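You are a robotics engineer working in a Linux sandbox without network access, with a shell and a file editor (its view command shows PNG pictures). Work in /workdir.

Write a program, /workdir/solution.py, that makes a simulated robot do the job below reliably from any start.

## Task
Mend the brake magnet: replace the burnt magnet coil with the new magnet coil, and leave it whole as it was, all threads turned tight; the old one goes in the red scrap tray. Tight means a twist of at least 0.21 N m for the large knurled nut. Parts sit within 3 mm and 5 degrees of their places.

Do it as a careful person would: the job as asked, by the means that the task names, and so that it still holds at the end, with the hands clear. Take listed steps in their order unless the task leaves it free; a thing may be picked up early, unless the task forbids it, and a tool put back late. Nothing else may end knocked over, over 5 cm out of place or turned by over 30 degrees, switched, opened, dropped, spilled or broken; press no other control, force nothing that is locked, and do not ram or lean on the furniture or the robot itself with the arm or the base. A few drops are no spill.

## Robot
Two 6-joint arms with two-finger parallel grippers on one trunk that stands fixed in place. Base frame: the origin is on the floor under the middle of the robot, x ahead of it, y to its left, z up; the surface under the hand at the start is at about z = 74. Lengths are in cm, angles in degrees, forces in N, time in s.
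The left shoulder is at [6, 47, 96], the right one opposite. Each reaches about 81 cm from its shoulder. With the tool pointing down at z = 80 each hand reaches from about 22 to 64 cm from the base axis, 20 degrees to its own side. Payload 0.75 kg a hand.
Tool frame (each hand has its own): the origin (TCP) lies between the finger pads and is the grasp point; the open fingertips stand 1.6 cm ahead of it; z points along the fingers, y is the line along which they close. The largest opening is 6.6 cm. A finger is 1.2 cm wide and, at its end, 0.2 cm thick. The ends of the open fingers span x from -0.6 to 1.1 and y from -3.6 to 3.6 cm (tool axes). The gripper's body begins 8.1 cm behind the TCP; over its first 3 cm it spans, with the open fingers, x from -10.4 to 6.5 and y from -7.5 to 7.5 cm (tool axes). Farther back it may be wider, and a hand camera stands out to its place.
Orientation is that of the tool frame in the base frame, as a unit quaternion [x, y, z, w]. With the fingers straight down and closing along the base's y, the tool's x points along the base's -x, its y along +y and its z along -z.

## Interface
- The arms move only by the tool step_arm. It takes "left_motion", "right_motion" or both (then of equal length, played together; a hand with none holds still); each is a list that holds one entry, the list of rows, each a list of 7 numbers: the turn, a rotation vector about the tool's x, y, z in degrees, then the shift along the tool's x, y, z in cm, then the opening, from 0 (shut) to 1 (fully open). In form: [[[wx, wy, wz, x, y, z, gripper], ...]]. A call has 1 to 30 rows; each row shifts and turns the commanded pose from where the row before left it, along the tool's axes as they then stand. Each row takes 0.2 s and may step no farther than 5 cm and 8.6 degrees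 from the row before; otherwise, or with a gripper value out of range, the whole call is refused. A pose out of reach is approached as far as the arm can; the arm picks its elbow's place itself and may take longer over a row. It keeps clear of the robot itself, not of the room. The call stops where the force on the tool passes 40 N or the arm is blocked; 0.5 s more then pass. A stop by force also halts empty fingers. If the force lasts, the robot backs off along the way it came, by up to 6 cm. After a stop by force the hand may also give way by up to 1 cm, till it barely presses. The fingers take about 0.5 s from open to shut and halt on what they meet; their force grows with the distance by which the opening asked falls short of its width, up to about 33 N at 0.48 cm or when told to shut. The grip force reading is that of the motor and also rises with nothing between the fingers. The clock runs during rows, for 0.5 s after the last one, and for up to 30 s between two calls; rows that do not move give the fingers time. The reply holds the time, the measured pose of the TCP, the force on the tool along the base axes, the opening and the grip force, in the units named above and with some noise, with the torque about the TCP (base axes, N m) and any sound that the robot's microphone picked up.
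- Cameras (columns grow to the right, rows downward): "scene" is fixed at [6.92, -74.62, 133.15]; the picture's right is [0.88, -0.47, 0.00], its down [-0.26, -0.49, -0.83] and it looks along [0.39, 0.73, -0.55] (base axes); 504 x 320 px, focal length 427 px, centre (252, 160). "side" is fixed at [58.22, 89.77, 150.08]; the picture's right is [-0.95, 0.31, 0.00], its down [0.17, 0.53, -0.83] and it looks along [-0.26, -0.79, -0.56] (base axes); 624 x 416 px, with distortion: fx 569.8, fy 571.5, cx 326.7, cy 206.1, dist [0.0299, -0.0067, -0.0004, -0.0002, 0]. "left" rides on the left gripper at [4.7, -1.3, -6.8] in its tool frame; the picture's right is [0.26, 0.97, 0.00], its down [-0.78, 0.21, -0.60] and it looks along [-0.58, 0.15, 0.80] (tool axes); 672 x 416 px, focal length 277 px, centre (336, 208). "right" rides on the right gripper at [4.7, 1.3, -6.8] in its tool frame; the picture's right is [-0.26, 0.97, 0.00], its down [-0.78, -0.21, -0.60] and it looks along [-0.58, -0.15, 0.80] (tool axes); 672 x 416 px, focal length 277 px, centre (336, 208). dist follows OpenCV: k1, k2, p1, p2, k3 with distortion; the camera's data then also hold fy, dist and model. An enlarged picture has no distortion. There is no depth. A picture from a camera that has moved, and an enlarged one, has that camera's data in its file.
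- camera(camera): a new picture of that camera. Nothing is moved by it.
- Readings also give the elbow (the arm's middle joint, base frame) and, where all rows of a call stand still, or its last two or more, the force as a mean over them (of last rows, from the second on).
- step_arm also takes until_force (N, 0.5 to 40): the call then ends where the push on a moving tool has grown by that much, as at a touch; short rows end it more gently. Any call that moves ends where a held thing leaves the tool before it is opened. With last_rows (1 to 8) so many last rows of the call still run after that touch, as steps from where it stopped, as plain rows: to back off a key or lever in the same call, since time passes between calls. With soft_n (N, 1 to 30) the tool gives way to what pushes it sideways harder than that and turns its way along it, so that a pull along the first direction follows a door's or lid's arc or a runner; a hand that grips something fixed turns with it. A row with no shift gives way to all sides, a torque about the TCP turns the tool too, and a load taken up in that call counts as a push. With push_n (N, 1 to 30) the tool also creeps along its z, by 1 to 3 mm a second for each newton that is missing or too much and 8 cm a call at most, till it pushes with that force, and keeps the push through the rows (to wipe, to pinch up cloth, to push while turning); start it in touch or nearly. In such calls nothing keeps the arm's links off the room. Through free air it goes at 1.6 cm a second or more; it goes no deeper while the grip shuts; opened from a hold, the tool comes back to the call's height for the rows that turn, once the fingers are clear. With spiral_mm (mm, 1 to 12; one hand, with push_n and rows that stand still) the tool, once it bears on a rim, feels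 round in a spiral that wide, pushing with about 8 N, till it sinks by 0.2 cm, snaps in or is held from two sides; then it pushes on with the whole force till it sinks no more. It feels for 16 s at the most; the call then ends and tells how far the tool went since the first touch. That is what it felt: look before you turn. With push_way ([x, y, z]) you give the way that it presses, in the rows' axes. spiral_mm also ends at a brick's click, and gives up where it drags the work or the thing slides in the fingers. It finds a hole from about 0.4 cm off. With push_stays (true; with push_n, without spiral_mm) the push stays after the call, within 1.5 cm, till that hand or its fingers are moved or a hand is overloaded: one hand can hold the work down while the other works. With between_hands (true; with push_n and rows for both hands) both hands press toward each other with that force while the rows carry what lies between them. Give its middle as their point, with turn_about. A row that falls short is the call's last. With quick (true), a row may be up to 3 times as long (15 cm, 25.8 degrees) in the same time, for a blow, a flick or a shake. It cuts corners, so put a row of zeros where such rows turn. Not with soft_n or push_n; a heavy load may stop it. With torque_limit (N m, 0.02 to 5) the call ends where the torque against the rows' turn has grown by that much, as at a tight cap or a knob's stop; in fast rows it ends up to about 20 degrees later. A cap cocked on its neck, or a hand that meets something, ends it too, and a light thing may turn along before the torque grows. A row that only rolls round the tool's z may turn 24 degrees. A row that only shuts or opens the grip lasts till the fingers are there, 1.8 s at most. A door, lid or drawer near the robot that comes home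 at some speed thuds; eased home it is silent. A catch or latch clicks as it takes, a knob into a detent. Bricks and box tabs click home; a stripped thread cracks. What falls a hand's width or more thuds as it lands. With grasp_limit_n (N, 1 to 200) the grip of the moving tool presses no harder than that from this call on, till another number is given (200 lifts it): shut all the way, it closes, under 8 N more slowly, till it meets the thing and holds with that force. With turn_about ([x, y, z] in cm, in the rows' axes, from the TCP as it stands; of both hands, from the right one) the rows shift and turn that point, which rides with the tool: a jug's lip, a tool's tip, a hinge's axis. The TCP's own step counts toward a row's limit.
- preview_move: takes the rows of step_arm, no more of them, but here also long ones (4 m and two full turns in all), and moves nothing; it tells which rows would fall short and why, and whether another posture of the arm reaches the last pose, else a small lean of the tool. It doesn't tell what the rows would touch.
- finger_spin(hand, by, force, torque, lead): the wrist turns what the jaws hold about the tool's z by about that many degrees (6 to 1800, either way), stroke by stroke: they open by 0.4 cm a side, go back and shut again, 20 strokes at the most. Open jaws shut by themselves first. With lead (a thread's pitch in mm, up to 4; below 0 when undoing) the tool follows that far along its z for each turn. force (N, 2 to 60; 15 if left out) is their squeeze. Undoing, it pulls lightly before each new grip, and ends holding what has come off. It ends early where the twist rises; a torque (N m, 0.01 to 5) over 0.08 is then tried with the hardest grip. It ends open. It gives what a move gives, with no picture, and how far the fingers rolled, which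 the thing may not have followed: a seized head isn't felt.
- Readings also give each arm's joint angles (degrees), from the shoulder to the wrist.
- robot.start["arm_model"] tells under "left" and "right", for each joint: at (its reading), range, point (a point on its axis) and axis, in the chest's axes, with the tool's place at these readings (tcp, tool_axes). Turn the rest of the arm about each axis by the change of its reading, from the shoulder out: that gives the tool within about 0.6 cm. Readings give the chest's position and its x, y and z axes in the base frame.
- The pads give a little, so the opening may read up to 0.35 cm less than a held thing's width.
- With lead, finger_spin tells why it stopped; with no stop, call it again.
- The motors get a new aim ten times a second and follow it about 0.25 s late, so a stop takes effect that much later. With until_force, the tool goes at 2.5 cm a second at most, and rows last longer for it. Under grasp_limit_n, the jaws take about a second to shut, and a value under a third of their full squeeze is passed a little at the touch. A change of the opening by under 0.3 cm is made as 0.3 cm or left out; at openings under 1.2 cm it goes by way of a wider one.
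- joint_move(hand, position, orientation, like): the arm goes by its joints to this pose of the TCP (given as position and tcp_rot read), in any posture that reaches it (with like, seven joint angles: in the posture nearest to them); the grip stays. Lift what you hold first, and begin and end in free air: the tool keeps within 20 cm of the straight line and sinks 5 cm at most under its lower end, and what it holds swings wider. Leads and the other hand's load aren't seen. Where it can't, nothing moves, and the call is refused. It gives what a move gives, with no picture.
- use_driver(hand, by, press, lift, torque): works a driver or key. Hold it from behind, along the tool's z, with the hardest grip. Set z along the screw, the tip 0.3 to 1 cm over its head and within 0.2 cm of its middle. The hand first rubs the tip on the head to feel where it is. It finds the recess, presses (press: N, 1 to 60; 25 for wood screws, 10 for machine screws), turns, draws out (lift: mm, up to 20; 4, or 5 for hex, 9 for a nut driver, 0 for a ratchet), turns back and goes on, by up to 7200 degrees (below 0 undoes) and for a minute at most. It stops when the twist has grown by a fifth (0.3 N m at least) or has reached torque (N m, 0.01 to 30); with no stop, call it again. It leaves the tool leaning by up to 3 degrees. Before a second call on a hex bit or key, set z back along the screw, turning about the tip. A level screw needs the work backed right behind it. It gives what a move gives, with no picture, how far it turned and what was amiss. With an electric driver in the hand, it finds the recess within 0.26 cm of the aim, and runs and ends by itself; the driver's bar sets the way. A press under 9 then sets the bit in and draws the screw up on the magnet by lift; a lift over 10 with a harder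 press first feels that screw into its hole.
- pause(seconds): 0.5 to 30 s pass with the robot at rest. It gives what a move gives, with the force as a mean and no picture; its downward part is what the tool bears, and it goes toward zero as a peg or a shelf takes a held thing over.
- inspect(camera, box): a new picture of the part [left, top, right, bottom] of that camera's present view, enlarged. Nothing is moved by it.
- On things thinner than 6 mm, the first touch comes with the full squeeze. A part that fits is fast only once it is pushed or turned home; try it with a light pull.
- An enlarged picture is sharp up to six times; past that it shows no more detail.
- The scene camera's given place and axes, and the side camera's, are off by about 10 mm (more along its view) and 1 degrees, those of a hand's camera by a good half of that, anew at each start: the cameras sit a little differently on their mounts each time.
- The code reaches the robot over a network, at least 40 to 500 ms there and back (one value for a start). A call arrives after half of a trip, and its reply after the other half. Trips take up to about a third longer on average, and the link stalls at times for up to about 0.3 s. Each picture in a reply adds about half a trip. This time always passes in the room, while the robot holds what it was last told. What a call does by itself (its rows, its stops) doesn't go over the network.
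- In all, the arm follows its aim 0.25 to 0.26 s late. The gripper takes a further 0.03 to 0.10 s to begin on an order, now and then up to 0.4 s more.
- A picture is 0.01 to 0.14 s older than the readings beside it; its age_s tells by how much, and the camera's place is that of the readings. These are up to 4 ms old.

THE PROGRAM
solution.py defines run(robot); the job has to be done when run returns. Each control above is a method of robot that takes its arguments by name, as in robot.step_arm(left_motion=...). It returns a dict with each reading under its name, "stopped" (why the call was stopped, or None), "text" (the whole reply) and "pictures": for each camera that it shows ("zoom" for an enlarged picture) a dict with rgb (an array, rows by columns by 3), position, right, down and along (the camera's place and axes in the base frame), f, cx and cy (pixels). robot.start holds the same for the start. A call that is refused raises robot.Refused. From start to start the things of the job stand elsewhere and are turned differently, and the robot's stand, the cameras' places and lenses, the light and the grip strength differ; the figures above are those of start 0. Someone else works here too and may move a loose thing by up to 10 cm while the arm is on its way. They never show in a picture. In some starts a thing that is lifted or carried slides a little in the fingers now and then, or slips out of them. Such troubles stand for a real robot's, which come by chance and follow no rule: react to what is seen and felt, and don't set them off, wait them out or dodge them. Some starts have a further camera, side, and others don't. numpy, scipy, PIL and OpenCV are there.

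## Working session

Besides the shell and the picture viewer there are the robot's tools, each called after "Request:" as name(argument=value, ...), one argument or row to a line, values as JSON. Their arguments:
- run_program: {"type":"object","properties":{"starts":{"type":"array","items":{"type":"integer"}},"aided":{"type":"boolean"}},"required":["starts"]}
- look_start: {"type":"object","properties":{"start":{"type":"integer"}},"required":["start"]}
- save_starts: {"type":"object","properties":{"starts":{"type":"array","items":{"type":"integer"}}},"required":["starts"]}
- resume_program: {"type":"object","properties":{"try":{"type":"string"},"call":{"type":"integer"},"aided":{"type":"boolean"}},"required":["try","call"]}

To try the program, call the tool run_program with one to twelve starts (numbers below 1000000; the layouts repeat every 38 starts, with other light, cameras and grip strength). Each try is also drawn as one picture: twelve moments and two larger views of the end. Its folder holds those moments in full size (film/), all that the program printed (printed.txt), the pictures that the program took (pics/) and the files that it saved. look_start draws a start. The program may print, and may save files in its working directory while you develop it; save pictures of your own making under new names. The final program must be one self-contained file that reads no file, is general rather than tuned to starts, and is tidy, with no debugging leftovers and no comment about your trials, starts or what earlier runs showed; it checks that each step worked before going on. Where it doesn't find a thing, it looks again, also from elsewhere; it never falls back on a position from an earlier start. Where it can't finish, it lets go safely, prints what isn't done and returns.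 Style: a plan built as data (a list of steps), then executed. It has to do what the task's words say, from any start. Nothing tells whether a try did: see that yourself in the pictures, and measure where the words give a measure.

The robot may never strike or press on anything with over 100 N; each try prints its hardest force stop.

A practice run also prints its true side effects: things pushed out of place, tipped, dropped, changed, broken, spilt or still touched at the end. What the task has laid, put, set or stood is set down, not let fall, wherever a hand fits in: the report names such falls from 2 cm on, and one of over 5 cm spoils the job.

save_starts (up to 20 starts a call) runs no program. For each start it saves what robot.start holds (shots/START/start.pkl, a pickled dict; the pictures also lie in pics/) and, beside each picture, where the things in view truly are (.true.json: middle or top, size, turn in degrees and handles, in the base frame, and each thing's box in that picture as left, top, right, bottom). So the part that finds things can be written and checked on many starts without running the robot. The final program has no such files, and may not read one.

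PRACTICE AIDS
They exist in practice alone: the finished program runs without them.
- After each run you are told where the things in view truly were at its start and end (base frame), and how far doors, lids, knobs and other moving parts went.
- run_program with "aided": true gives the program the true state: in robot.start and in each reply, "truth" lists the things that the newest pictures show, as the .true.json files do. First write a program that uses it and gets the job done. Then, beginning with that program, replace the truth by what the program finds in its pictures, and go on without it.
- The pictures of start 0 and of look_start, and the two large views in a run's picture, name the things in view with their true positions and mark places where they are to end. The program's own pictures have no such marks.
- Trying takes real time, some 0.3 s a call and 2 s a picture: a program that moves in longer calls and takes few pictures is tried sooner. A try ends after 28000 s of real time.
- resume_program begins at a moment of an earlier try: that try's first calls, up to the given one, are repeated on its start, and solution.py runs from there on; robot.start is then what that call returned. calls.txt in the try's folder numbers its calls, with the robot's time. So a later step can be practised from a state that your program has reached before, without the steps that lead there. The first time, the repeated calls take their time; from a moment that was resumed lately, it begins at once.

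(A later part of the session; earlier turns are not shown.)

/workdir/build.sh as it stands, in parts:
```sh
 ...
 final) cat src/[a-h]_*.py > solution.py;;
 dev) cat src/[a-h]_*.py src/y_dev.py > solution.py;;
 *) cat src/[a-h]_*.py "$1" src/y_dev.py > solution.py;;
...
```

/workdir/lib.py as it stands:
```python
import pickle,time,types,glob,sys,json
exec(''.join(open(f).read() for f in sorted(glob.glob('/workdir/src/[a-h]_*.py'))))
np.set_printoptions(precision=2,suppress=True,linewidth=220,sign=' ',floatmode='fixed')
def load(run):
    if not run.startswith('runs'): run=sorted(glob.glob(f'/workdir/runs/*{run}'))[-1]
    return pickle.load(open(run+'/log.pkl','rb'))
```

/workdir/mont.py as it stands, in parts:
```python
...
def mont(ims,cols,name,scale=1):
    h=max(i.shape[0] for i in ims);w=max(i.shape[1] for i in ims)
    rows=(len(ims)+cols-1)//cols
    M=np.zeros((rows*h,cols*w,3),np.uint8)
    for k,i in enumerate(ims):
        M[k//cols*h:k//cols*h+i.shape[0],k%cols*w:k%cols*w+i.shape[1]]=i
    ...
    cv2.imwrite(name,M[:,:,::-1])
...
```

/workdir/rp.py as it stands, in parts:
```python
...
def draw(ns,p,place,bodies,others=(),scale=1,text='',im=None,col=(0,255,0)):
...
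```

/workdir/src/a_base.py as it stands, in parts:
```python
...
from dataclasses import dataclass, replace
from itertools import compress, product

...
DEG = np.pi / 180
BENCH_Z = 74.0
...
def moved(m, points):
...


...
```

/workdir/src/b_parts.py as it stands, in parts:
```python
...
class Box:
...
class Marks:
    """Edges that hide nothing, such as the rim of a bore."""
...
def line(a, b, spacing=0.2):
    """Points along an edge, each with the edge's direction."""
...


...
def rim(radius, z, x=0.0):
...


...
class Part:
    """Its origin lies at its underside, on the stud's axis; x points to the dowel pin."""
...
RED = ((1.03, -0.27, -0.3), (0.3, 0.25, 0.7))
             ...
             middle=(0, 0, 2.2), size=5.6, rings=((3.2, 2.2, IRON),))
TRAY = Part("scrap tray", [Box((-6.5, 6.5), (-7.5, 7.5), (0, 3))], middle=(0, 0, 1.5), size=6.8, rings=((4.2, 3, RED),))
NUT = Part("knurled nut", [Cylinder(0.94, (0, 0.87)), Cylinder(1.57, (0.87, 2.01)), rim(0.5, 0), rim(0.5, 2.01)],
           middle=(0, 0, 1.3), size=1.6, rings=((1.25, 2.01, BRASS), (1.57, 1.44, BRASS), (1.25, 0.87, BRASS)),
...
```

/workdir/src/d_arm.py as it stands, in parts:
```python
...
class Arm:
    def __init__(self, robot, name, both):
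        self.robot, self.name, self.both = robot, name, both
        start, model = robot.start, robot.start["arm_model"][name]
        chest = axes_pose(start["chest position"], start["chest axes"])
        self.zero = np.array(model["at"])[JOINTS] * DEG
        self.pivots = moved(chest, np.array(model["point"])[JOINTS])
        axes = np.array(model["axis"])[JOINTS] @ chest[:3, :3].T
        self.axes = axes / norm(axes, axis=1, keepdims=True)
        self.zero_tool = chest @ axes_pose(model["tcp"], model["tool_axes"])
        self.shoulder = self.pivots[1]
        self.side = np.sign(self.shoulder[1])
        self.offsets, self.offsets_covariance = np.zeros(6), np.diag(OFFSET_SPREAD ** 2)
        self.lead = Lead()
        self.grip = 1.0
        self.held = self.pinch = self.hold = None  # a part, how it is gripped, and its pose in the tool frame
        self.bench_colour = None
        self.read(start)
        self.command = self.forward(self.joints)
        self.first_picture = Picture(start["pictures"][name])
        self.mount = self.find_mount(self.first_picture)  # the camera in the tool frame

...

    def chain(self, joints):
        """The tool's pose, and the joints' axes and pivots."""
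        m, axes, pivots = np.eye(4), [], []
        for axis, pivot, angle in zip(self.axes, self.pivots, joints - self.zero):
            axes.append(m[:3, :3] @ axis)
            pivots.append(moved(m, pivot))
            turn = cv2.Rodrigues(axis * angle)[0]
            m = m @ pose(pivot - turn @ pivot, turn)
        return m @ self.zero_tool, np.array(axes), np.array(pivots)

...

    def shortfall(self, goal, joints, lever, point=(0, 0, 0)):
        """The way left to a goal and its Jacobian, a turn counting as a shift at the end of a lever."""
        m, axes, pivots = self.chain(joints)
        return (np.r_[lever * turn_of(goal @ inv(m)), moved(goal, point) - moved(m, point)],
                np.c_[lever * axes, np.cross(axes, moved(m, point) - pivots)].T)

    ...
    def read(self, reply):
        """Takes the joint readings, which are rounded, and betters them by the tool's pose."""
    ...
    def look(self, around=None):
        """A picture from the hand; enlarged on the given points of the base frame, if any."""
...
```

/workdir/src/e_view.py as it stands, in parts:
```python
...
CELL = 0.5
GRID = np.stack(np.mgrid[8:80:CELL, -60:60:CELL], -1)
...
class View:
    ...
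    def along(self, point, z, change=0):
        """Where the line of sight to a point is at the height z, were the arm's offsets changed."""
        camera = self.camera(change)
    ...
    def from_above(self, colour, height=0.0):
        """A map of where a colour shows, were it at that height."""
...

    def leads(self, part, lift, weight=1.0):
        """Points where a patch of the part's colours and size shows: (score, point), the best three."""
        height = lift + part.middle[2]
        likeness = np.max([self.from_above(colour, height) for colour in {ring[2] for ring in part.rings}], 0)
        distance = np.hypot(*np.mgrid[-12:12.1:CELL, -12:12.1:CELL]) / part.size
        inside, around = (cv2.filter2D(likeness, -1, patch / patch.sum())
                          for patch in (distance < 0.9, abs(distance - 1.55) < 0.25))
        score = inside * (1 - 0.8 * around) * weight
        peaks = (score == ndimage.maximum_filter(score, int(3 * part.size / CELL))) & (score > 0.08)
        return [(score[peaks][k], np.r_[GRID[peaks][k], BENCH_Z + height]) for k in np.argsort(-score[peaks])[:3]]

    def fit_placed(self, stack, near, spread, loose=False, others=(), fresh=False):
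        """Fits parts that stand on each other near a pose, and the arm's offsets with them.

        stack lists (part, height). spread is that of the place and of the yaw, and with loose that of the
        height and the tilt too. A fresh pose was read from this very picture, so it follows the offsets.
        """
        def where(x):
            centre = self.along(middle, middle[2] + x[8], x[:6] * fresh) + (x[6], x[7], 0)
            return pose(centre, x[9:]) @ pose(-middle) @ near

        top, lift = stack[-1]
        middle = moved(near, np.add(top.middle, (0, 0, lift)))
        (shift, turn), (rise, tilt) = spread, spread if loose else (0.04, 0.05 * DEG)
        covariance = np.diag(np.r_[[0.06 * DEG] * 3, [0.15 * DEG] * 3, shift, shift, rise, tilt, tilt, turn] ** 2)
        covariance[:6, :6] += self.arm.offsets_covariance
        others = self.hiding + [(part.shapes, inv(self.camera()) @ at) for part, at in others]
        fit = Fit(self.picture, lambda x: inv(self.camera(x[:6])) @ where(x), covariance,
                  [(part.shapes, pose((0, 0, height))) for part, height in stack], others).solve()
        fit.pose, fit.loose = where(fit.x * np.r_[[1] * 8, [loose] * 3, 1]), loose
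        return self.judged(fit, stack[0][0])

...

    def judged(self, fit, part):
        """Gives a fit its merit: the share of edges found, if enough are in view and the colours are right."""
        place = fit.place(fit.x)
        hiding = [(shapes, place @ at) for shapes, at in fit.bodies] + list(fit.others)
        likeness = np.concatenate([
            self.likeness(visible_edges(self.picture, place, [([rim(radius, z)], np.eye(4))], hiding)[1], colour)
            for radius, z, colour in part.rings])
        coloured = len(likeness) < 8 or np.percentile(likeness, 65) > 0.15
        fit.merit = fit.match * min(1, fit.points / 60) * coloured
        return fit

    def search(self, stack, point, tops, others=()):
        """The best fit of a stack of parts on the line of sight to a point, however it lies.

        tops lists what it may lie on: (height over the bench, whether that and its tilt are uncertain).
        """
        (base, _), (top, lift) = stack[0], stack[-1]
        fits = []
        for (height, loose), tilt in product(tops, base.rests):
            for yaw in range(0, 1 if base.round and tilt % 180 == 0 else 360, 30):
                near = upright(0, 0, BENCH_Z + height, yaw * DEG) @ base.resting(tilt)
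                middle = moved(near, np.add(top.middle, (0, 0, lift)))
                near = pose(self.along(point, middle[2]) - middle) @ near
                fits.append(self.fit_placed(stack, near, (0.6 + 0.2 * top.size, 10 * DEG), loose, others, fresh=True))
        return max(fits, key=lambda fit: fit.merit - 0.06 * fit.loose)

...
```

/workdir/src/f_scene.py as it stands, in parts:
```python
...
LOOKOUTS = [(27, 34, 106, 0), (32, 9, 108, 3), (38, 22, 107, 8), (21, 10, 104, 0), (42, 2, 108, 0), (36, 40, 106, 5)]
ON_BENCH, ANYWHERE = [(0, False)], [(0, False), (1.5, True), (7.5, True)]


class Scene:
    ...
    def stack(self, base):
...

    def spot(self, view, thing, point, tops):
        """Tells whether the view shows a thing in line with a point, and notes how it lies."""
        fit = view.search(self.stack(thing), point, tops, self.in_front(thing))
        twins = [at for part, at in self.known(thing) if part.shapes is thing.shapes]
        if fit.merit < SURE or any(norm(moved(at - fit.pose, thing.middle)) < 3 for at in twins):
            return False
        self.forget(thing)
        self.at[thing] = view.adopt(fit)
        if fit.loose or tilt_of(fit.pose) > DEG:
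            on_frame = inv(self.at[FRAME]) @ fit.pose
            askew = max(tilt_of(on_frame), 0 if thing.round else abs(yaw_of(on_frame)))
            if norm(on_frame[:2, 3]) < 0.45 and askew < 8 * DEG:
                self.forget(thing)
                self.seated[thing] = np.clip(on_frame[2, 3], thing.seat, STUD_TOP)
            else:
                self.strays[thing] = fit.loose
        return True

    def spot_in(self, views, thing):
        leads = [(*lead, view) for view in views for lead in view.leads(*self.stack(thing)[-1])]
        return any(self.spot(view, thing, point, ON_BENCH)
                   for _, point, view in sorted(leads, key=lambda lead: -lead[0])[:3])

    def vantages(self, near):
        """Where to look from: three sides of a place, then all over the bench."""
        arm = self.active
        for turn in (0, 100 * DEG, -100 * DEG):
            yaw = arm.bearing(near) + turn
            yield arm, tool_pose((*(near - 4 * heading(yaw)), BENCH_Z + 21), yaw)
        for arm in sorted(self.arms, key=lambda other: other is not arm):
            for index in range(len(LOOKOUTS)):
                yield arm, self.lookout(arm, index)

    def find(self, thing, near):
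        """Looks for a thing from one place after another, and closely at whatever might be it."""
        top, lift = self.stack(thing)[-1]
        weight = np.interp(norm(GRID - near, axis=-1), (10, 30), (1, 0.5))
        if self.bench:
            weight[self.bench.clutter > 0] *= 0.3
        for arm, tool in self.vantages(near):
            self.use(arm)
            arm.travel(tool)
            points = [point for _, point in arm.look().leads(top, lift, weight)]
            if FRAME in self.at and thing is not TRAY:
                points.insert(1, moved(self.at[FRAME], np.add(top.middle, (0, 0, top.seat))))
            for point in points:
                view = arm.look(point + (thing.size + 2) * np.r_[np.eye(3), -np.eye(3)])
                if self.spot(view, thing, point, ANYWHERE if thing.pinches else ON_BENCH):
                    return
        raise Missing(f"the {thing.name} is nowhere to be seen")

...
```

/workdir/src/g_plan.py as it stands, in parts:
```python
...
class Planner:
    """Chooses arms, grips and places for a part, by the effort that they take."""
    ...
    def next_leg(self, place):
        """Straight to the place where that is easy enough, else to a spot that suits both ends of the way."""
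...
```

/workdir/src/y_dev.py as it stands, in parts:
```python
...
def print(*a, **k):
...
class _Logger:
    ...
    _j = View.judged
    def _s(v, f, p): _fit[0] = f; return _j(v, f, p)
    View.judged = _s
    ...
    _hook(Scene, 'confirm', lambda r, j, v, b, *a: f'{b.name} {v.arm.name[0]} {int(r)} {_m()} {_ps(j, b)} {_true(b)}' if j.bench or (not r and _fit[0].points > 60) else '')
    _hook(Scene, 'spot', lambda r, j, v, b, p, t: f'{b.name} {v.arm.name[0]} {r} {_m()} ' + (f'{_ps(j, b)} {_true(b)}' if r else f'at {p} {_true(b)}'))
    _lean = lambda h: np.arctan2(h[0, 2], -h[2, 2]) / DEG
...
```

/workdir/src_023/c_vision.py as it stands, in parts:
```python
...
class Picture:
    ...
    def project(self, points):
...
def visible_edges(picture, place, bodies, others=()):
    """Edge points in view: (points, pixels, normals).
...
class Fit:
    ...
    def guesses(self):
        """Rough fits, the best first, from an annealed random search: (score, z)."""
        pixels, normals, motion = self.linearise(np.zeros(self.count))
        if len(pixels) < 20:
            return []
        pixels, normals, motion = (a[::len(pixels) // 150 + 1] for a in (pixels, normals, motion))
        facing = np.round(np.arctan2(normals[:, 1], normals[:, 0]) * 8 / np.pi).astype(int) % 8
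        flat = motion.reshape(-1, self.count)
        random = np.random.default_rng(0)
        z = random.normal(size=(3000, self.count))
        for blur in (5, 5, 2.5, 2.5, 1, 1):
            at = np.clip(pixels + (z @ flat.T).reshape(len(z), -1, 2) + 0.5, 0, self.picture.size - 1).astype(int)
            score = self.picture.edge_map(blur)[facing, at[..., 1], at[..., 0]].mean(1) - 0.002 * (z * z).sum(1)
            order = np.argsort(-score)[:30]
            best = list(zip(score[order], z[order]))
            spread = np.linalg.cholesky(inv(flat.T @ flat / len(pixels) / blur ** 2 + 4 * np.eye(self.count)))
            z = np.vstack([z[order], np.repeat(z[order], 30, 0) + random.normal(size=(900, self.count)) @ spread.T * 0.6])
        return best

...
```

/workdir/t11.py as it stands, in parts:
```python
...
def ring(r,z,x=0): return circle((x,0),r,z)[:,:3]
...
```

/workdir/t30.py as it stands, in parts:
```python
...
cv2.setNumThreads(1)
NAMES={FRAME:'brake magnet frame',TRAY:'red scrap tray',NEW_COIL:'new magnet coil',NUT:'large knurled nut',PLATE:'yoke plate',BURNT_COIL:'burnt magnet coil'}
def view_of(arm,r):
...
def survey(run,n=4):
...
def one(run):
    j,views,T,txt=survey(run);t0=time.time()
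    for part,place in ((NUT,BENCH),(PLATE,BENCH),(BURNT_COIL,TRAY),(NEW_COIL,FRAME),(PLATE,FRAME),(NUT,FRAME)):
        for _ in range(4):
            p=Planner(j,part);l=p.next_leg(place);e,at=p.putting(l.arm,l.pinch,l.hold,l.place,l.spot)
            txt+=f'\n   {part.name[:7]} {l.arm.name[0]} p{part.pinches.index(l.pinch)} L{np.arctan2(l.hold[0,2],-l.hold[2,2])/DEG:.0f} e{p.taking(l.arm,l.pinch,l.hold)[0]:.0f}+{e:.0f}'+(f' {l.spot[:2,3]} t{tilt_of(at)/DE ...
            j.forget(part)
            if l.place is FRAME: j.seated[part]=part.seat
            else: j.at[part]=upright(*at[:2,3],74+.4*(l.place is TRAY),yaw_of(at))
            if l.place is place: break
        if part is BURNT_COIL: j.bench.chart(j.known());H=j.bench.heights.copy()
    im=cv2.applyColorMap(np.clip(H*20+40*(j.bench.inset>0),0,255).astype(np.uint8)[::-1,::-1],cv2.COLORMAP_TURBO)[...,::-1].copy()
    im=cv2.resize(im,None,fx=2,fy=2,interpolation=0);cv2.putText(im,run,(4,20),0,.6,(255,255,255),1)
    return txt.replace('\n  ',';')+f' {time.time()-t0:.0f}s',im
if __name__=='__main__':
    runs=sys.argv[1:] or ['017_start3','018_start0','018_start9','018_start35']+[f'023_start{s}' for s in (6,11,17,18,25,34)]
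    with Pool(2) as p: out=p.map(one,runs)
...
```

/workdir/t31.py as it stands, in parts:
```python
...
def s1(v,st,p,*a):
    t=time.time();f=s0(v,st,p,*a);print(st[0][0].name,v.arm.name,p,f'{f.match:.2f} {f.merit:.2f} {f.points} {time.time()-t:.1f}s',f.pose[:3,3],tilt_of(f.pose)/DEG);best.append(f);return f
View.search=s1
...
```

View /workdir/v/a.png

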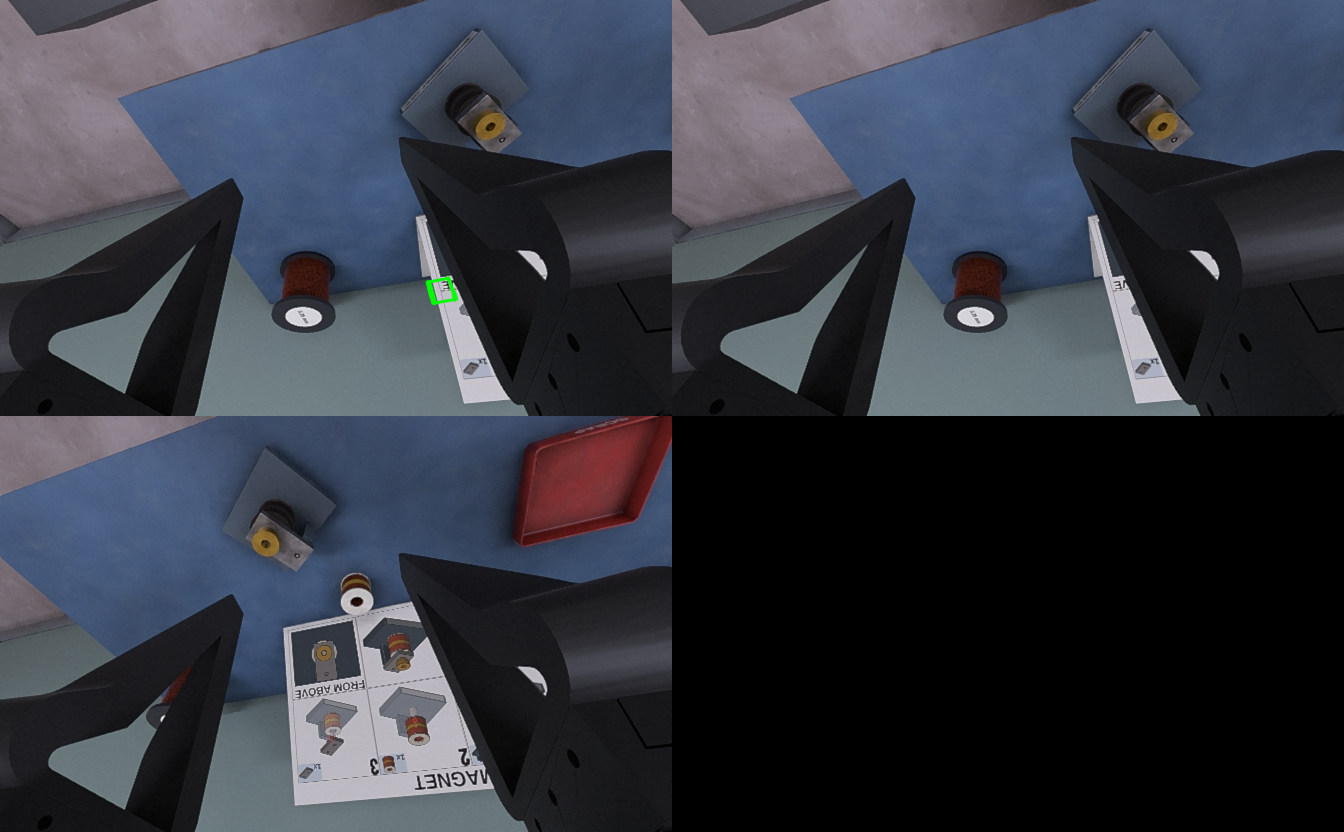

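```bash
cd /workdir && grep -n "face=" src_023/b_parts.py | cut -c1-200; python3 - <<'E'
def edit(p,*pairs):
    s=open(p).read()
    for a,b in pairs:
        if isinstance(a,tuple): a=s[s.index(a[0]):s.index(a[1])]
        assert s.count(a)==1,(a,s.count(a))
        s=s.replace(a,b)
    open(p,'w').write(s)
open('/workdir/ed.py','w').write('''def edit(p,*pairs):
    p='/workdir/src/'+p;s=open(p).read()
    for a,b in pairs:
        if isinstance(a,tuple): i=s.index(a[0]);a=s[i:s.index(a[1],i)]
        assert s.count(a)==1,(a,s.count(a))
        s=s.replace(a,b)
    open(p,'w').write(s)
''')
from ed import edit
edit('a_base.py',("from itertools import compress, product","from itertools import accumulate, compress, product"))
edit('d_arm.py',
(('    def chain(self','    def shortfall'),'''    def links(self, joints):
        """How far each link has moved from where the arm's model has it."""
        angles = (joints - self.zero)[:, None, None]
        turns = np.eye(4) + np.sin(angles) * self.screws + (1 - np.cos(angles)) * (self.screws @ self.screws)
        return list(accumulate(turns, np.matmul))

    def forward(self, joints):
        return self.links(joints)[-1] @ self.zero_tool

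    def chain(self, joints):
        """The tool's pose, and the joints' axes and pivots."""
        links = np.array(self.links(joints))
        axes, pivots = (np.einsum("nij,nj->ni", links[:, :3, :3], own) for own in (self.axes, self.pivots))
        return links[-1] @ self.zero_tool, axes, pivots + links[:, :3, 3]

'''),
('''        self.zero_tool =''','''        self.screws = np.array([np.r_[np.c_[np.cross(np.eye(3), axis), np.cross(pivot, axis)], np.zeros((1, 4))]
                                for axis, pivot in zip(self.axes, self.pivots)])
        self.zero_tool ='''))
edit('e_view.py',
(('    def leads(','    def fit_placed'),'''    def leads(self, part, lift, weight=1.0):
        """Points where the part's top, or a patch of its side's colour, seems to show: (score, point)."""
        distance = np.hypot(*np.mgrid[-12:12.1:CELL, -12:12.1:CELL]) / part.size
        (_, top, top_colour), (*_, side_colour) = part.rings[0], part.rings[-1]
        found = []
        for colour, height, bore in ((top_colour, top, 0.3 * part.round), (side_colour, part.middle[2], 0)):
            likeness = self.from_above(colour, lift + height)
            hole, face, around = (cv2.filter2D(likeness, -1, patch / max(patch.sum(), 1)) for patch in (
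                distance < bore, (distance >= 1.4 * bore) & (distance < 0.85), abs(distance - 1.35) < 0.2))
            score = face * (1 - 0.9 * hole) * (1 - 0.7 * around) * weight
            peaks = (score == ndimage.maximum_filter(score, int(3 * part.size / CELL))) & (score > 0.08)
            found += [(s, self.along((*place, BENCH_Z + lift + height), BENCH_Z + lift + part.middle[2]))
                      for s, place in zip(score[peaks], GRID[peaks])]
        return [(score, point) for score, point in found
                if not any(better > score and norm(point - other) < part.size for better, other in found)]

'''),
(('    def judged(','    def search'),'''    def judged(self, fit, part, agree=any):
        """Gives a fit its merit: the share of edges found, if enough are in view and the colours agree."""
        place = fit.place(fit.x)
        hiding = [(shapes, place @ at) for shapes, at in fit.bodies] + list(fit.others)
        coloured = []
        for colour in {ring[2] for ring in part.rings}:
            rings = [rim(radius, z) for radius, z, own in part.rings if own == colour]
            pixels = visible_edges(self.picture, place, [(rings, np.eye(4))], hiding)[1]
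            if len(pixels) > 12:
                coloured.append(np.percentile(self.likeness(pixels, colour), 70) > 0.12)
        fit.merit = fit.match * min(1, fit.points / 60) * agree(coloured or [True])
        return fit

'''),
("return self.judged(fit, stack[0][0])","return self.judged(fit, stack[0][0], all if fresh else any)"),
('''    def search(self, stack, point, tops, others=()):
        """The best fit of a stack of parts on the line of sight to a point, however it lies.

        tops lists what it may lie on: (height over the bench, whether that and its tilt are uncertain).
        """
        (base, _), (top, lift) = stack[0], stack[-1]
        fits = []
        for (height, loose), tilt in product(tops, base.rests):
''','''    def search(self, stack, point, anyhow, others=()):
        """The best fit of a stack of parts in line with a point: standing on the bench, or lying anyhow."""
        (base, _), (top, lift) = stack[0], stack[-1]
        fits = []
        for height, tilt in product((0, 1.5, 7.5), base.rests) if anyhow else [(0, 0)]:
'''),
('''                fits.append(self.fit_placed(stack, near, (0.6 + 0.2 * top.size, 10 * DEG), loose, others, fresh=True))
''','''                spread = 0.6 + 0.2 * top.size, 10 * DEG
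                fits.append(self.fit_placed(stack, near, spread, height > 0, others, fresh=True))
'''))
edit('f_scene.py',
("ON_BENCH, ANYWHERE = [(0, False)], [(0, False), (1.5, True), (7.5, True)]\n",""),
("def spot(self, view, thing, point, tops):","def spot(self, view, thing, point, anyhow=False):"),
("point, tops, self.in_front","point, anyhow, self.in_front"),
(('    def spot_in(','    def vantages'),'''    def leads(self, views, thing, weight=1.0):
        """The likeliest points for a thing in some views: (view, point)."""
        leads = [(score, view, point) for view in views for score, point in view.leads(*self.stack(thing)[-1], weight)]
        return [lead[1:] for lead in sorted(leads, key=lambda lead: -lead[0])[:len(views) + 2]]

    def spot_in(self, views, thing):
        return any(self.spot(view, thing, point) for view, point in self.leads(views, thing))

'''),
("        top, lift = self.stack(thing)[-1]\n        weight","        top = self.stack(thing)[-1][0]\n        weight"),
("arm.look().leads(top, lift, weight)]","self.leads([arm.look()], thing, weight)]"),
("ANYWHERE if thing.pinches else ON_BENCH)","anyhow=bool(thing.pinches))"))
edit('y_dev.py',("def _s(v, f, p): _fit[0] = f; return _j(v, f, p)","def _s(v, f, *a): _fit[0] = f; return _j(v, f, *a)"),("lambda r, j, v, b, p, t:","lambda r, j, v, b, p, *t:"))
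E
sed -i "s/^for v in views: print.*/for v in views: print(v.arm.name,[(round(float(s),2),p.round().tolist()) for s,p in sorted(v.leads(NEW_COIL,0),key=lambda l:-l[0])[:3]])/" t31.py;  python3 t31.py 023_start6 2>&1 | cut -c1-150 | grep -v '^$' | tail -42
```

```text
magnet frame right [ 37.00 -17.50  83.71] 0.78 0.78 594 6.4s [ 37.82 -18.76  74.00] 0.0
magnet frame left [ 40.30 -18.11  83.71] 0.65 0.65 653 6.1s [ 36.60 -19.17  74.00] 0.0
magnet frame right [ 38.50 -19.00  83.71] 0.76 0.76 828 6.2s [ 38.11 -18.70  74.00] 0.0
scrap tray left [ 43.13  19.95  75.50] 0.53 0.53 413 3.7s [ 43.26  22.30  74.00] 0.0
scrap tray right [ 44.15  21.05  75.50] 0.68 0.68 327 3.4s [ 44.87  22.08  74.00] 0.0
new coil right [ 55.34 -10.76  76.51] 0.72 0.72 261 0.3s [ 53.36 -10.39  74.00] 0.0
023_start6 31s -RLR | xxx- [-0.0, -0.3] yaw 0 | xx-x [-0.2, -0.2] | x--- [0.4, -0.1]
         5519530 function calls (5495757 primitive calls) in 32.895 seconds
   Ordered by: internal time
   List reduced from 473 to 9 due to restriction <9>
   ncalls  tottime  percall  cumtime  percall filename:lineno(function)
       91    3.620    0.040    8.384    0.092 <string>:382(guesses)
    50017    2.496    0.000    2.496    0.000 {method 'reduce' of 'numpy.ufunc' objects}
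    35763    1.785    0.000    2.051    0.000 <string>:499(links)
     1032    1.531    0.001    2.788    0.003 <string>:317(nearest_edges)
     1206    1.249    0.001   13.846    0.011 <string>:341(visible_edges)
     6950    1.071    0.000    2.198    0.000 <string>:126(span)
left [(0.39, [78.0, 8.0, 77.0]), (0.27, [69.0, 39.0, 77.0]), (0.26, [60.0, 17.0, 77.0])]
right [(0.37, [61.0, -24.0, 77.0]), (0.37, [76.0, -22.0, 77.0]), (0.31, [70.0, -54.0, 77.0])]
left [(0.51, [66.0, -6.0, 77.0]), (0.41, [61.0, -6.0, 77.0]), (0.36, [70.0, -11.0, 77.0])]
right [(0.81, [55.0, -11.0, 77.0]), (0.52, [67.0, -5.0, 77.0]), (0.44, [60.0, -24.0, 77.0])]
```

```bash
cd /workdir && cat > t32.py <<'E'
from t30 import *
ims=[]
for run in ('023_start6','023_start34'):
    j,views,T,txt=survey(run);print(txt,T['red scrap tray'])
    for v in views:
        f=v.fit_placed([(TRAY,0)],j.at[TRAY],(.5,2*DEG))
        if f.points<250: continue
        px=f.picture.project(moved(f.place(f.x),[TRAY.middle]))[0]
        im=draw(globals(),f.picture,f.place(f.x),f.bodies,f.others,scale=3)
        im=cv2.getRectSubPix(im,(600,600),tuple((px*3).tolist()));cv2.putText(im,f'{f.match:.2f}',(4,20),0,.7,(255,255,0),2);ims.append(im)
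mont(ims[:4],2,'v/a.png',.9)
E
python3 t32.py
```

```text
023_start6 26s -RLR | xxx- [-0.0, -0.3] yaw 0 | xx-x [-0.2, -0.2] | x--- [0.4, -0.1] {'name': 'red scrap tray', 'centre': [44.5, 22.0, 75.5], 'size': [15.0, 13.0, 3.0], 'yaw': -90.0, 'tilt': 0, 'foot_top_z': [74.0, 77.0]}
023_start34 27s -RLR | xxxx [-0.3, 0.8] yaw 2 | xxxx [-0.2, 1.0] | x--- [-0.3, 0.7] {'name': 'red scrap tray', 'centre': [44.5, 12.0, 75.5], 'size': [15.0, 13.0, 3.0], 'yaw': -90.0, 'tilt': 0, 'foot_top_z': [74.0, 77.0]}
```

View /workdir/v/a.png

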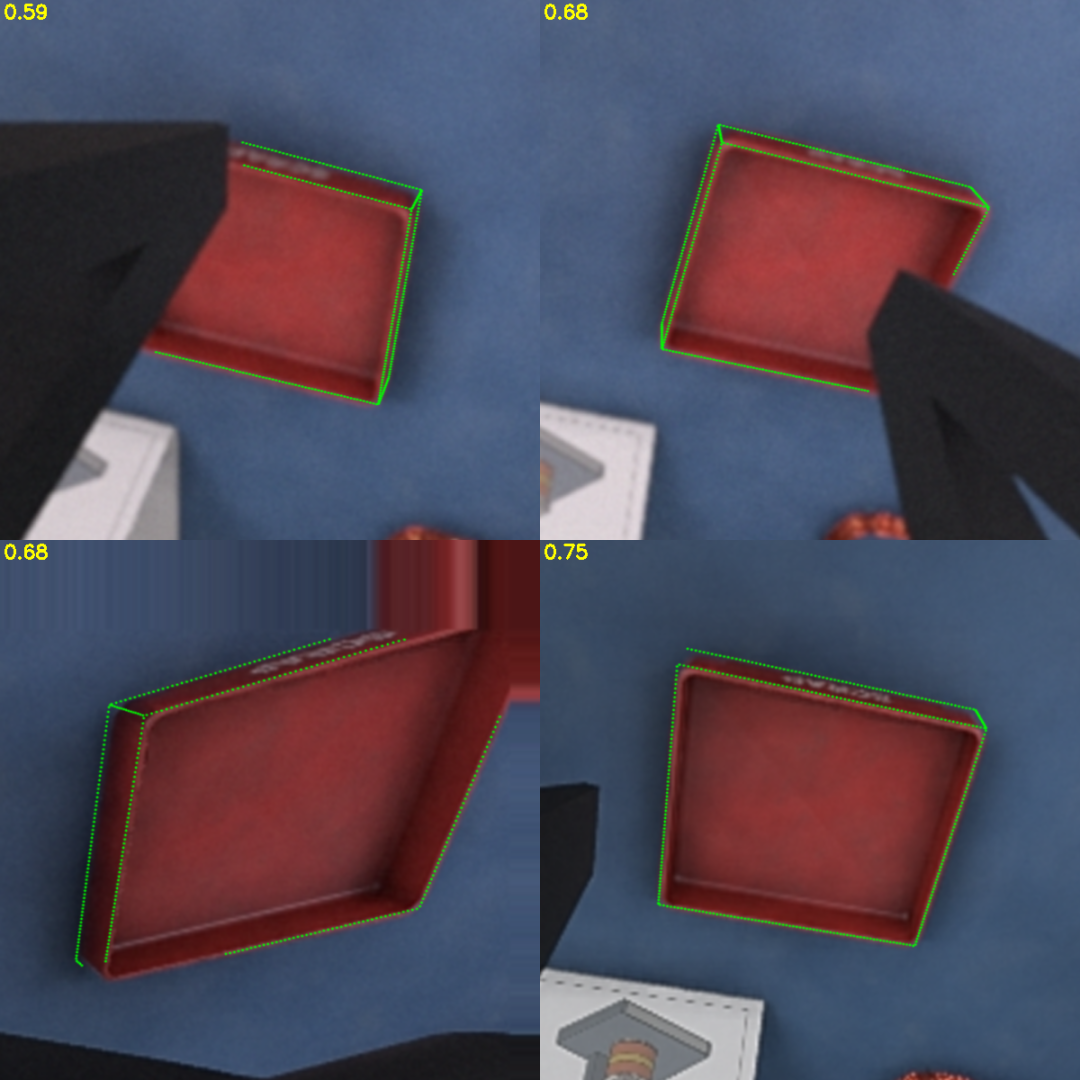

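```bash
cd /workdir && cat > t33.py <<'E'
from t30 import *
import copy
def tray(a,b,h=3):
    X,Y=6.5+a,7.5+a
    rimm=Marks(*[line((s*X,-Y+.8,h),(s*X,Y-.8,h)) for s in(-1,1)],*[line((-X+.8,s*Y,h),(X-.8,s*Y,h)) for s in(-1,1)])
    return replace(TRAY,shapes=[Box((b-6.5,6.5-b),(b-7.5,7.5-b),(0,h)),rimm])
def one(run):
    j,views,T,txt=survey(run);res={}
    vs=[v for v in views if v.fit_placed([(TRAY,0)],j.at[TRAY],(.5,2*DEG)).points>250]
    for a in(-.1,0,.1,.2):
        for b in(.2,.35,.5,.65):
            t=tray(a,b);res[a,b]=[v.fit_placed([(t,0)],j.at[TRAY],(.5,2*DEG)).match for v in vs]
    return res
if __name__=='__main__':
    with Pool(2) as p: out=p.map(one,['023_start6','023_start34','018_start0','023_start25'])
    for k in out[0]: m=np.concatenate([o[k] for o in out]);print(k,m.mean().round(3),m)
E
time python3 t33.py
```

```text
(-0.1, 0.2) 0.768 [ 0.64  0.71  0.74  0.87  0.73  0.65  0.85  0.90  0.78  0.81]
(-0.1, 0.35) 0.602 [ 0.51  0.55  0.65  0.64  0.67  0.56  0.55  0.68  0.51  0.69]
(-0.1, 0.5) 0.574 [ 0.56  0.55  0.59  0.61  0.59  0.48  0.60  0.70  0.48  0.60]
(-0.1, 0.65) 0.521 [ 0.43  0.58  0.45  0.67  0.51  0.42  0.62  0.52  0.47  0.55]
(0, 0.2) 0.66 [ 0.65  0.53  0.70  0.82  0.64  0.58  0.71  0.66  0.63  0.68]
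(0, 0.35) 0.607 [ 0.53  0.53  0.62  0.62  0.64  0.55  0.57  0.71  0.60  0.69]
(0, 0.5) 0.55 [ 0.56  0.53  0.50  0.61  0.56  0.51  0.60  0.59  0.46  0.57]
(0, 0.65) 0.515 [ 0.46  0.52  0.48  0.65  0.54  0.45  0.52  0.51  0.50  0.52]
(0.1, 0.2) 0.636 [ 0.55  0.57  0.66  0.69  0.69  0.60  0.51  0.71  0.65  0.73]
(0.1, 0.35) 0.598 [ 0.56  0.58  0.53  0.60  0.63  0.53  0.61  0.66  0.57  0.71]
(0.1, 0.5) 0.521 [ 0.47  0.53  0.49  0.50  0.57  0.52  0.55  0.57  0.48  0.54]
(0.1, 0.65) 0.551 [ 0.44  0.58  0.49  0.53  0.71  0.65  0.57  0.54  0.53  0.46]
(0.2, 0.2) 0.619 [ 0.57  0.57  0.57  0.63  0.67  0.56  0.62  0.70  0.64  0.67]
(0.2, 0.35) 0.565 [ 0.47  0.59  0.55  0.64  0.56  0.47  0.66  0.57  0.54  0.61]
(0.2, 0.5) 0.551 [ 0.47  0.52  0.56  0.52  0.63  0.61  0.54  0.56  0.53  0.56]
(0.2, 0.65) 0.565 [ 0.46  0.56  0.57  0.55  0.66  0.65  0.57  0.55  0.56  0.52]
real	1m47.177s
user	3m21.937s
sys	0m2.421s
```

```bash
cd /workdir && python3 - <<'E'
s=open('t33.py').read()
a=s.index('def tray');b=s.index('def one')
s=s[:a]+'''def tray(a,b,h=3):
    X,Y=6.5-b,7.5-b
    foot=Marks(*[line((s*X,-Y+.6,0),(s*X,Y-.6,0)) for s in(-1,1)],*[line((-X+.6,s*Y,0),(X-.6,s*Y,0)) for s in(-1,1)])
    return replace(TRAY,shapes=[Box((-a-6.5,6.5+a),(-a-7.5,7.5+a),(h-.06,h)),foot])
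'''+s[b:]
s=s.replace("(-.1,0,.1,.2)","(-.15,-.08,0,.08)").replace("(.2,.35,.5,.65)","(0,.15,.3,.45)")
open('t33.py','w').write(s)
E
time python3 t33.py
```

```text
(-0.15, 0) 0.848 [ 0.70  0.78  0.80  0.93  0.96  0.74  0.75  0.92  0.92  0.96]
(-0.15, 0.15) 0.775 [ 0.59  0.67  0.79  0.83  0.73  0.65  0.84  0.93  0.89  0.84]
(-0.15, 0.3) 0.813 [ 0.78  0.71  0.93  0.87  0.86  0.75  0.89  0.83  0.85  0.66]
(-0.15, 0.45) 0.807 [ 0.78  0.88  0.84  0.87  0.77  0.77  0.84  0.89  0.83  0.60]
(-0.08, 0) 0.794 [ 0.61  0.84  0.71  0.90  0.80  0.68  0.60  0.92  0.96  0.92]
(-0.08, 0.15) 0.757 [ 0.70  0.67  0.81  0.80  0.79  0.69  0.67  0.79  0.90  0.76]
(-0.08, 0.3) 0.819 [ 0.85  0.72  0.88  0.69  0.87  0.81  0.86  0.87  0.91  0.74]
(-0.08, 0.45) 0.798 [ 0.77  0.84  0.84  0.86  0.82  0.80  0.62  0.89  0.85  0.67]
(0, 0) 0.758 [ 0.62  0.66  0.74  0.77  0.78  0.63  0.75  0.93  0.94  0.76]
(0, 0.15) 0.788 [ 0.76  0.61  0.91  0.83  0.73  0.74  0.74  0.85  0.91  0.80]
(0, 0.3) 0.815 [ 0.86  0.79  0.88  0.71  0.88  0.82  0.72  0.89  0.88  0.73]
(0, 0.45) 0.779 [ 0.76  0.80  0.71  0.74  0.94  0.77  0.81  0.77  0.85  0.64]
(0.08, 0) 0.75 [ 0.64  0.59  0.82  0.79  0.73  0.65  0.80  0.83  0.88  0.75]
(0.08, 0.15) 0.818 [ 0.85  0.69  0.92  0.86  0.74  0.80  0.72  0.87  0.89  0.83]
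(0.08, 0.3) 0.826 [ 0.81  0.83  0.87  0.76  0.86  0.79  0.83  0.88  0.84  0.79]
(0.08, 0.45) 0.75 [ 0.81  0.68  0.66  0.74  0.91  0.72  0.80  0.71  0.87  0.60]
real	2m16.231s
user	3m52.987s
sys	0m2.800s
```

```bash
cd /workdir && python3 - <<'E'
from ed import edit
edit('b_parts.py',(('TRAY = Part','NUT = Part'),'''TRAY = Part("scrap tray", [Box((-6.2, 6.2), (-7.2, 7.2), (0, 0.06)), Box((-6.5, 6.5), (-7.5, 7.5), (2.94, 3))],
            middle=(0, 0, 1.5), size=6.8, rings=((4.2, 3, RED),))
'''))
edit('c_vision.py',("            z = np.vstack([z[order], np.repeat(z[order], 30, 0) + random.normal(size=(900, self.count)) @ spread.T * 0.6])\n",
"            steps = 0.6 * random.normal(size=(900, self.count)) @ spread.T\n            z = np.vstack([z[order], np.repeat(z[order], 30, 0) + steps])\n"))
E
time python3 t30.py
```

```text
multiprocessing.pool.RemoteTraceback: 
"""
Traceback (most recent call last):
  File "/workdir/t30.py", line 33, in one
    p=Planner(j,part);l=p.next_leg(place);e,at=p.putting(l.arm,l.pinch,l.hold,l.place,l.spot)
                        ~~~~~~~~~~^^^^^^^
  File "<string>", line 1165, in next_leg
  File "<string>", line 1147, in leg
lib.Trouble: no hand gets at the knurled nut
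"""

The above exception was the direct cause of the following exception:

Traceback (most recent call last):
  File "/workdir/t30.py", line 45, in <module>
    with Pool(2) as p: out=p.map(one,runs)
                           ~~~~~^^^^^^^^^^
lib.Trouble: no hand gets at the knurled nut

real	3m15.989s
user	5m46.687s
sys	0m6.040s
```

View /workdir/v/a.png

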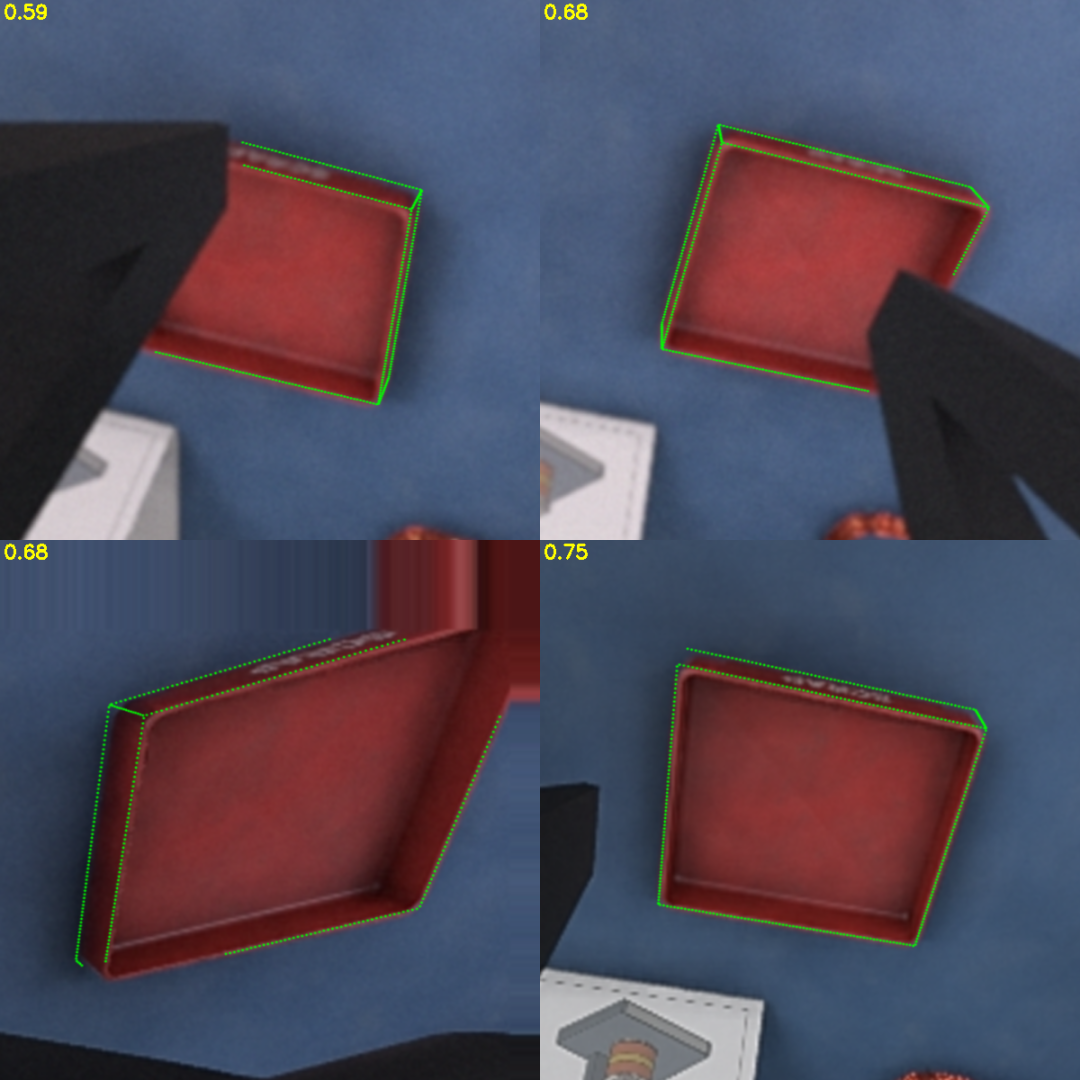

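```bash
cd /workdir && python3 - <<'E'
s=open('t30.py').read()
s=s.replace("            p=Planner(j,part);l=p.next_leg(place);e,at","            p=Planner(j,part)\n            try: l=p.next_leg(place)\n            except Trouble as e: txt+=' !!'+str(e);break\n            e,at")
open('t30.py','w').write(s)
E
time python3 t30.py
```

```text
multiprocessing.pool.RemoteTraceback: 
"""
Traceback (most recent call last):
  File "/workdir/t30.py", line 34, in one
    try: l=p.next_leg(place)
           ~~~~~~~~~~^^^^^^^
  File "<string>", line 1155, in next_leg
  File "<string>", line 1142, in table
  File "<string>", line 1122, in taking
  File "<string>", line 910, in pose_of
KeyError: Part(name='new coil', shapes=[<lib.Cylinder object at 0x7f721cddeea0>, <lib.Cylinder object at 0x7f721cdbdd90>, <lib.Cylinder object at 0x7f721cdb5d00>, <lib.Marks object at 0x7f721cddefd0>, <lib.Marks object at 0x7f721cdbdb50>], middle=(0, 0, 2.51), size=2.9, rings=((2, 5.02, ((0.23, -0.28, 0.7), (0.18, 0.18, 0.35))), (2, 0, ((0.23, -0.28, 0.7), (0.18, 0.18, 0.35))), (2.42, 1.2, ((0.85, -0.75, -0.4), (0.3, 0.3, 0.7))), (2.42, 3.8, ((0.85, -0.75, -0.4), (0.3, 0.3, 0.7)))), round=True, two_sided=True, rests=(0, 90), seat=2.2, weight=5.0, pinches=(Pinch(point=(0, 0, 4.3), pad=(0, 0, 0), width=5.0, by_ends=False), Pinch(point=(0, 0, 2.51), pad=(0.3, 0, 2.0), width=4.95, by_ends=True)), play=(-25, 0, 25, 155, 180, 205), most_lean=0.4363323129985824)
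"""

The above exception was the direct cause of the following exception:

Traceback (most recent call last):
  File "/workdir/t30.py", line 48, in <module>
    with Pool(2) as p: out=p.map(one,runs)
                           ~~~~~^^^^^^^^^^
KeyError: Part(name='new coil', shapes=[<lib.Cylinder object at 0x7f721c3bd260>, <lib.Cylinder object at 0x7f721c397150>, <lib.Cylinder object at 0x7f721c397050>, <lib.Marks object at 0x7f721c3bd150>, <lib.Marks object at 0x7f721c3bd370>], middle=(0, 0, 2.51), size=2.9, rings=((2, 5.02, ((0.23, -0.28, 0.7), (0.18, 0.18, 0.35))), (2, 0, ((0.23, -0.28, 0.7), (0.18, 0.18, 0.35))), (2.42, 1.2, ((0.85, -0.75, -0.4), (0.3, 0.3, 0.7))), (2.42, 3.8, ((0.85, -0.75, -0.4), (0.3, 0.3, 0.7)))), round=True, two_sided=True, rests=(0, 90), seat=2.2, weight=5.0, pinches=(Pinch(point=(0, 0, 4.3), pad=(0, 0, 0), width=5.0, by_ends=False), Pinch(point=(0, 0, 2.51), pad=(0.3, 0, 2.0), width=4.95, by_ends=True)), play=(-25, 0, 25, 155, 180, 205), most_lean=0.4363323129985824)

real	3m51.526s
user	7m22.165s
sys	0m6.724s
```

```bash
cd /workdir && python3 - <<'E'
s=open('t30.py').read()
s=s.replace("        for _ in range(4):\n","        for _ in range(4*(part in j.at or part in j.seated)):\n")
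s=s.replace("out=p.map(one,runs)\n    for t,_ in out: print(t)","\n        out=[]\n        for o in p.imap(one,runs): print(o[0],flush=True);out.append(o)")
open('t30.py','w').write(s)
E
time python3 t30.py 2>&1 | cut -c1-420
```

```text
017_start3 33s -RLR | xxxx [0.0, 0.4] yaw -1 | xxxx [1.1, -1.4] | xxx- [-0.1, -0.4]; knurled r p0 L-0 e0+0 [ 35.00 -38.50] t0; yoke pl r p0 L-0 e1+0 [ 47.00 -41.00] t0; burnt c r p0 L-0 e0+5 [ 37.50   2.50] t0; burnt c l p0 L7 e1+1; new coi r p0 L-7 e2+1; yoke pl r p0 L-0 e0+1; knurled r p0 L-0 e0+0 9s
018_start0 34s -RLR | xxxx [0.5, 0.0] yaw 0 | xxxx [0.2, -0.4] | x-x- [0.6, 0.3]; knurled r p0 L-0 e0+0 [ 36.00 -21.00] t0; yoke pl r p0 L-0 e1+0 [ 40.00 -48.00] t0; burnt c l p0 L-14 e2+1; new coi r p0 L-0 e0+1; yoke pl r p0 L-0 e0+1; knurled r p0 L-0 e0+0 8s
018_start9 58s R-RL | xx-- [41.6, 10.4] yaw -62 | x-x- [12.5, 7.2] | -x-- [1.4, -0.9] !!no hand gets at the knurled nut !!no hand gets at the yoke plate !!no hand gets at the burnt coil !!no hand gets at the new coil !!no hand gets at the yoke plate !!no hand gets at the knurled nut 6s
018_start35 55s -R-- | x--- [42.7, -13.0] yaw 6 | xxxx [7.7, 6.7] | MISSING new coil !!no hand gets at the knurled nut !!no hand gets at the yoke plate !!no hand gets at the burnt coil !!no hand gets at the yoke plate !!no hand gets at the knurled nut 4s
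023_start6 32s -RLR | xxx- [-0.0, -0.3] yaw 0 | xx-x [-0.3, -0.1] | x--- [0.3, 0.3]; knurled r p0 L-0 e0+0 [ 48.50 -32.00] t0; yoke pl r p0 L-0 e0+0 [ 35.50 -37.00] t0; burnt c r p0 L-7 e1+1 [ 39.50   2.00] t0; burnt c l p0 L-0 e0+0; new coi r p0 L-14 e5+1; yoke pl r p0 L-0 e0+0; knurled r p0 L-0 e0+0 8s
023_start11 45s --RL | x-x- [-1.9, -2.1] yaw -1 | x-x- [-0.7, -2.0] | MISSING new coil; knurled l p0 L-0 e9+0 [ 52.50  43.00] t0; yoke pl r p0 L-14 e6+1 [ 39.00 -14.50] t0; burnt c l p0 L-14 e2+1; yoke pl r p0 L-14 e1+6; knurled l p0 L-0 e0+9 4s
023_start17 51s --RL | x--- [43.0, -0.9] yaw -53 | xxx- [13.5, 7.5] | -x-x [-0.2, 0.4] !!no hand gets at the knurled nut !!no hand gets at the yoke plate !!no hand gets at the burnt coil !!no hand gets at the new coil !!no hand gets at the yoke plate !!no hand gets at the knurled nut 5s
023_start18 41s -RLR | xxx- [-0.6, 0.4] yaw -0 | xx-x [-1.2, 0.3] | xxxx [-1.6, 0.3]; knurled r p0 L-0 e0+0 [ 39.00 -27.00] t0; yoke pl r p0 L-0 e1+0 [ 45.50 -37.00] t0; burnt c r p0 L-0 e0+5 [ 31.50 -15.50] t0; burnt c r p0 L7 e3+3 [ 31.50 -15.50] t0; burnt c r p0 L7 e3+3 [ 31.50 -15.50] t0; burnt c r p0 L7 e3+3 [ 31.50 -15.50] t0; new coi r p0 L-14 e6+2; yoke pl r p0 L-0 e0+1; knurled r p0 L-0 e0+0 16s
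023_start25 57s --RL | x-x- [1.1, 0.3] yaw 3 | xxx- [0.5, -0.2] | MISSING new coil; knurled l p0 L-0 e0+0 [35.00 -0.50] t0; yoke pl l p0 L-0 e1+0 [ 42.00  50.00] t0; burnt c l p0 L-0 e1+0; yoke pl l p0 L-0 e0+1; knurled l p0 L-0 e0+0 4s
023_start34 39s -RLR | xxxx [-0.3, 0.8] yaw 2 | xxxx [-0.8, 1.0] | x--- [-0.2, 1.0]; knurled r p0 L-0 e0+0 [ 39.00 -30.00] t0; yoke pl r p0 L-0 e1+0 [ 49.50 -35.50] t0; burnt c r p0 L-0 e0+0 [35.50 -0.50] t0; burnt c l p0 L-0 e0+0; new coi r p0 L-0 e2+0; yoke pl r p0 L-0 e0+1; knurled r p0 L-0 e0+0 7s
real	4m36.380s
user	8m40.444s
sys	0m8.572s
```

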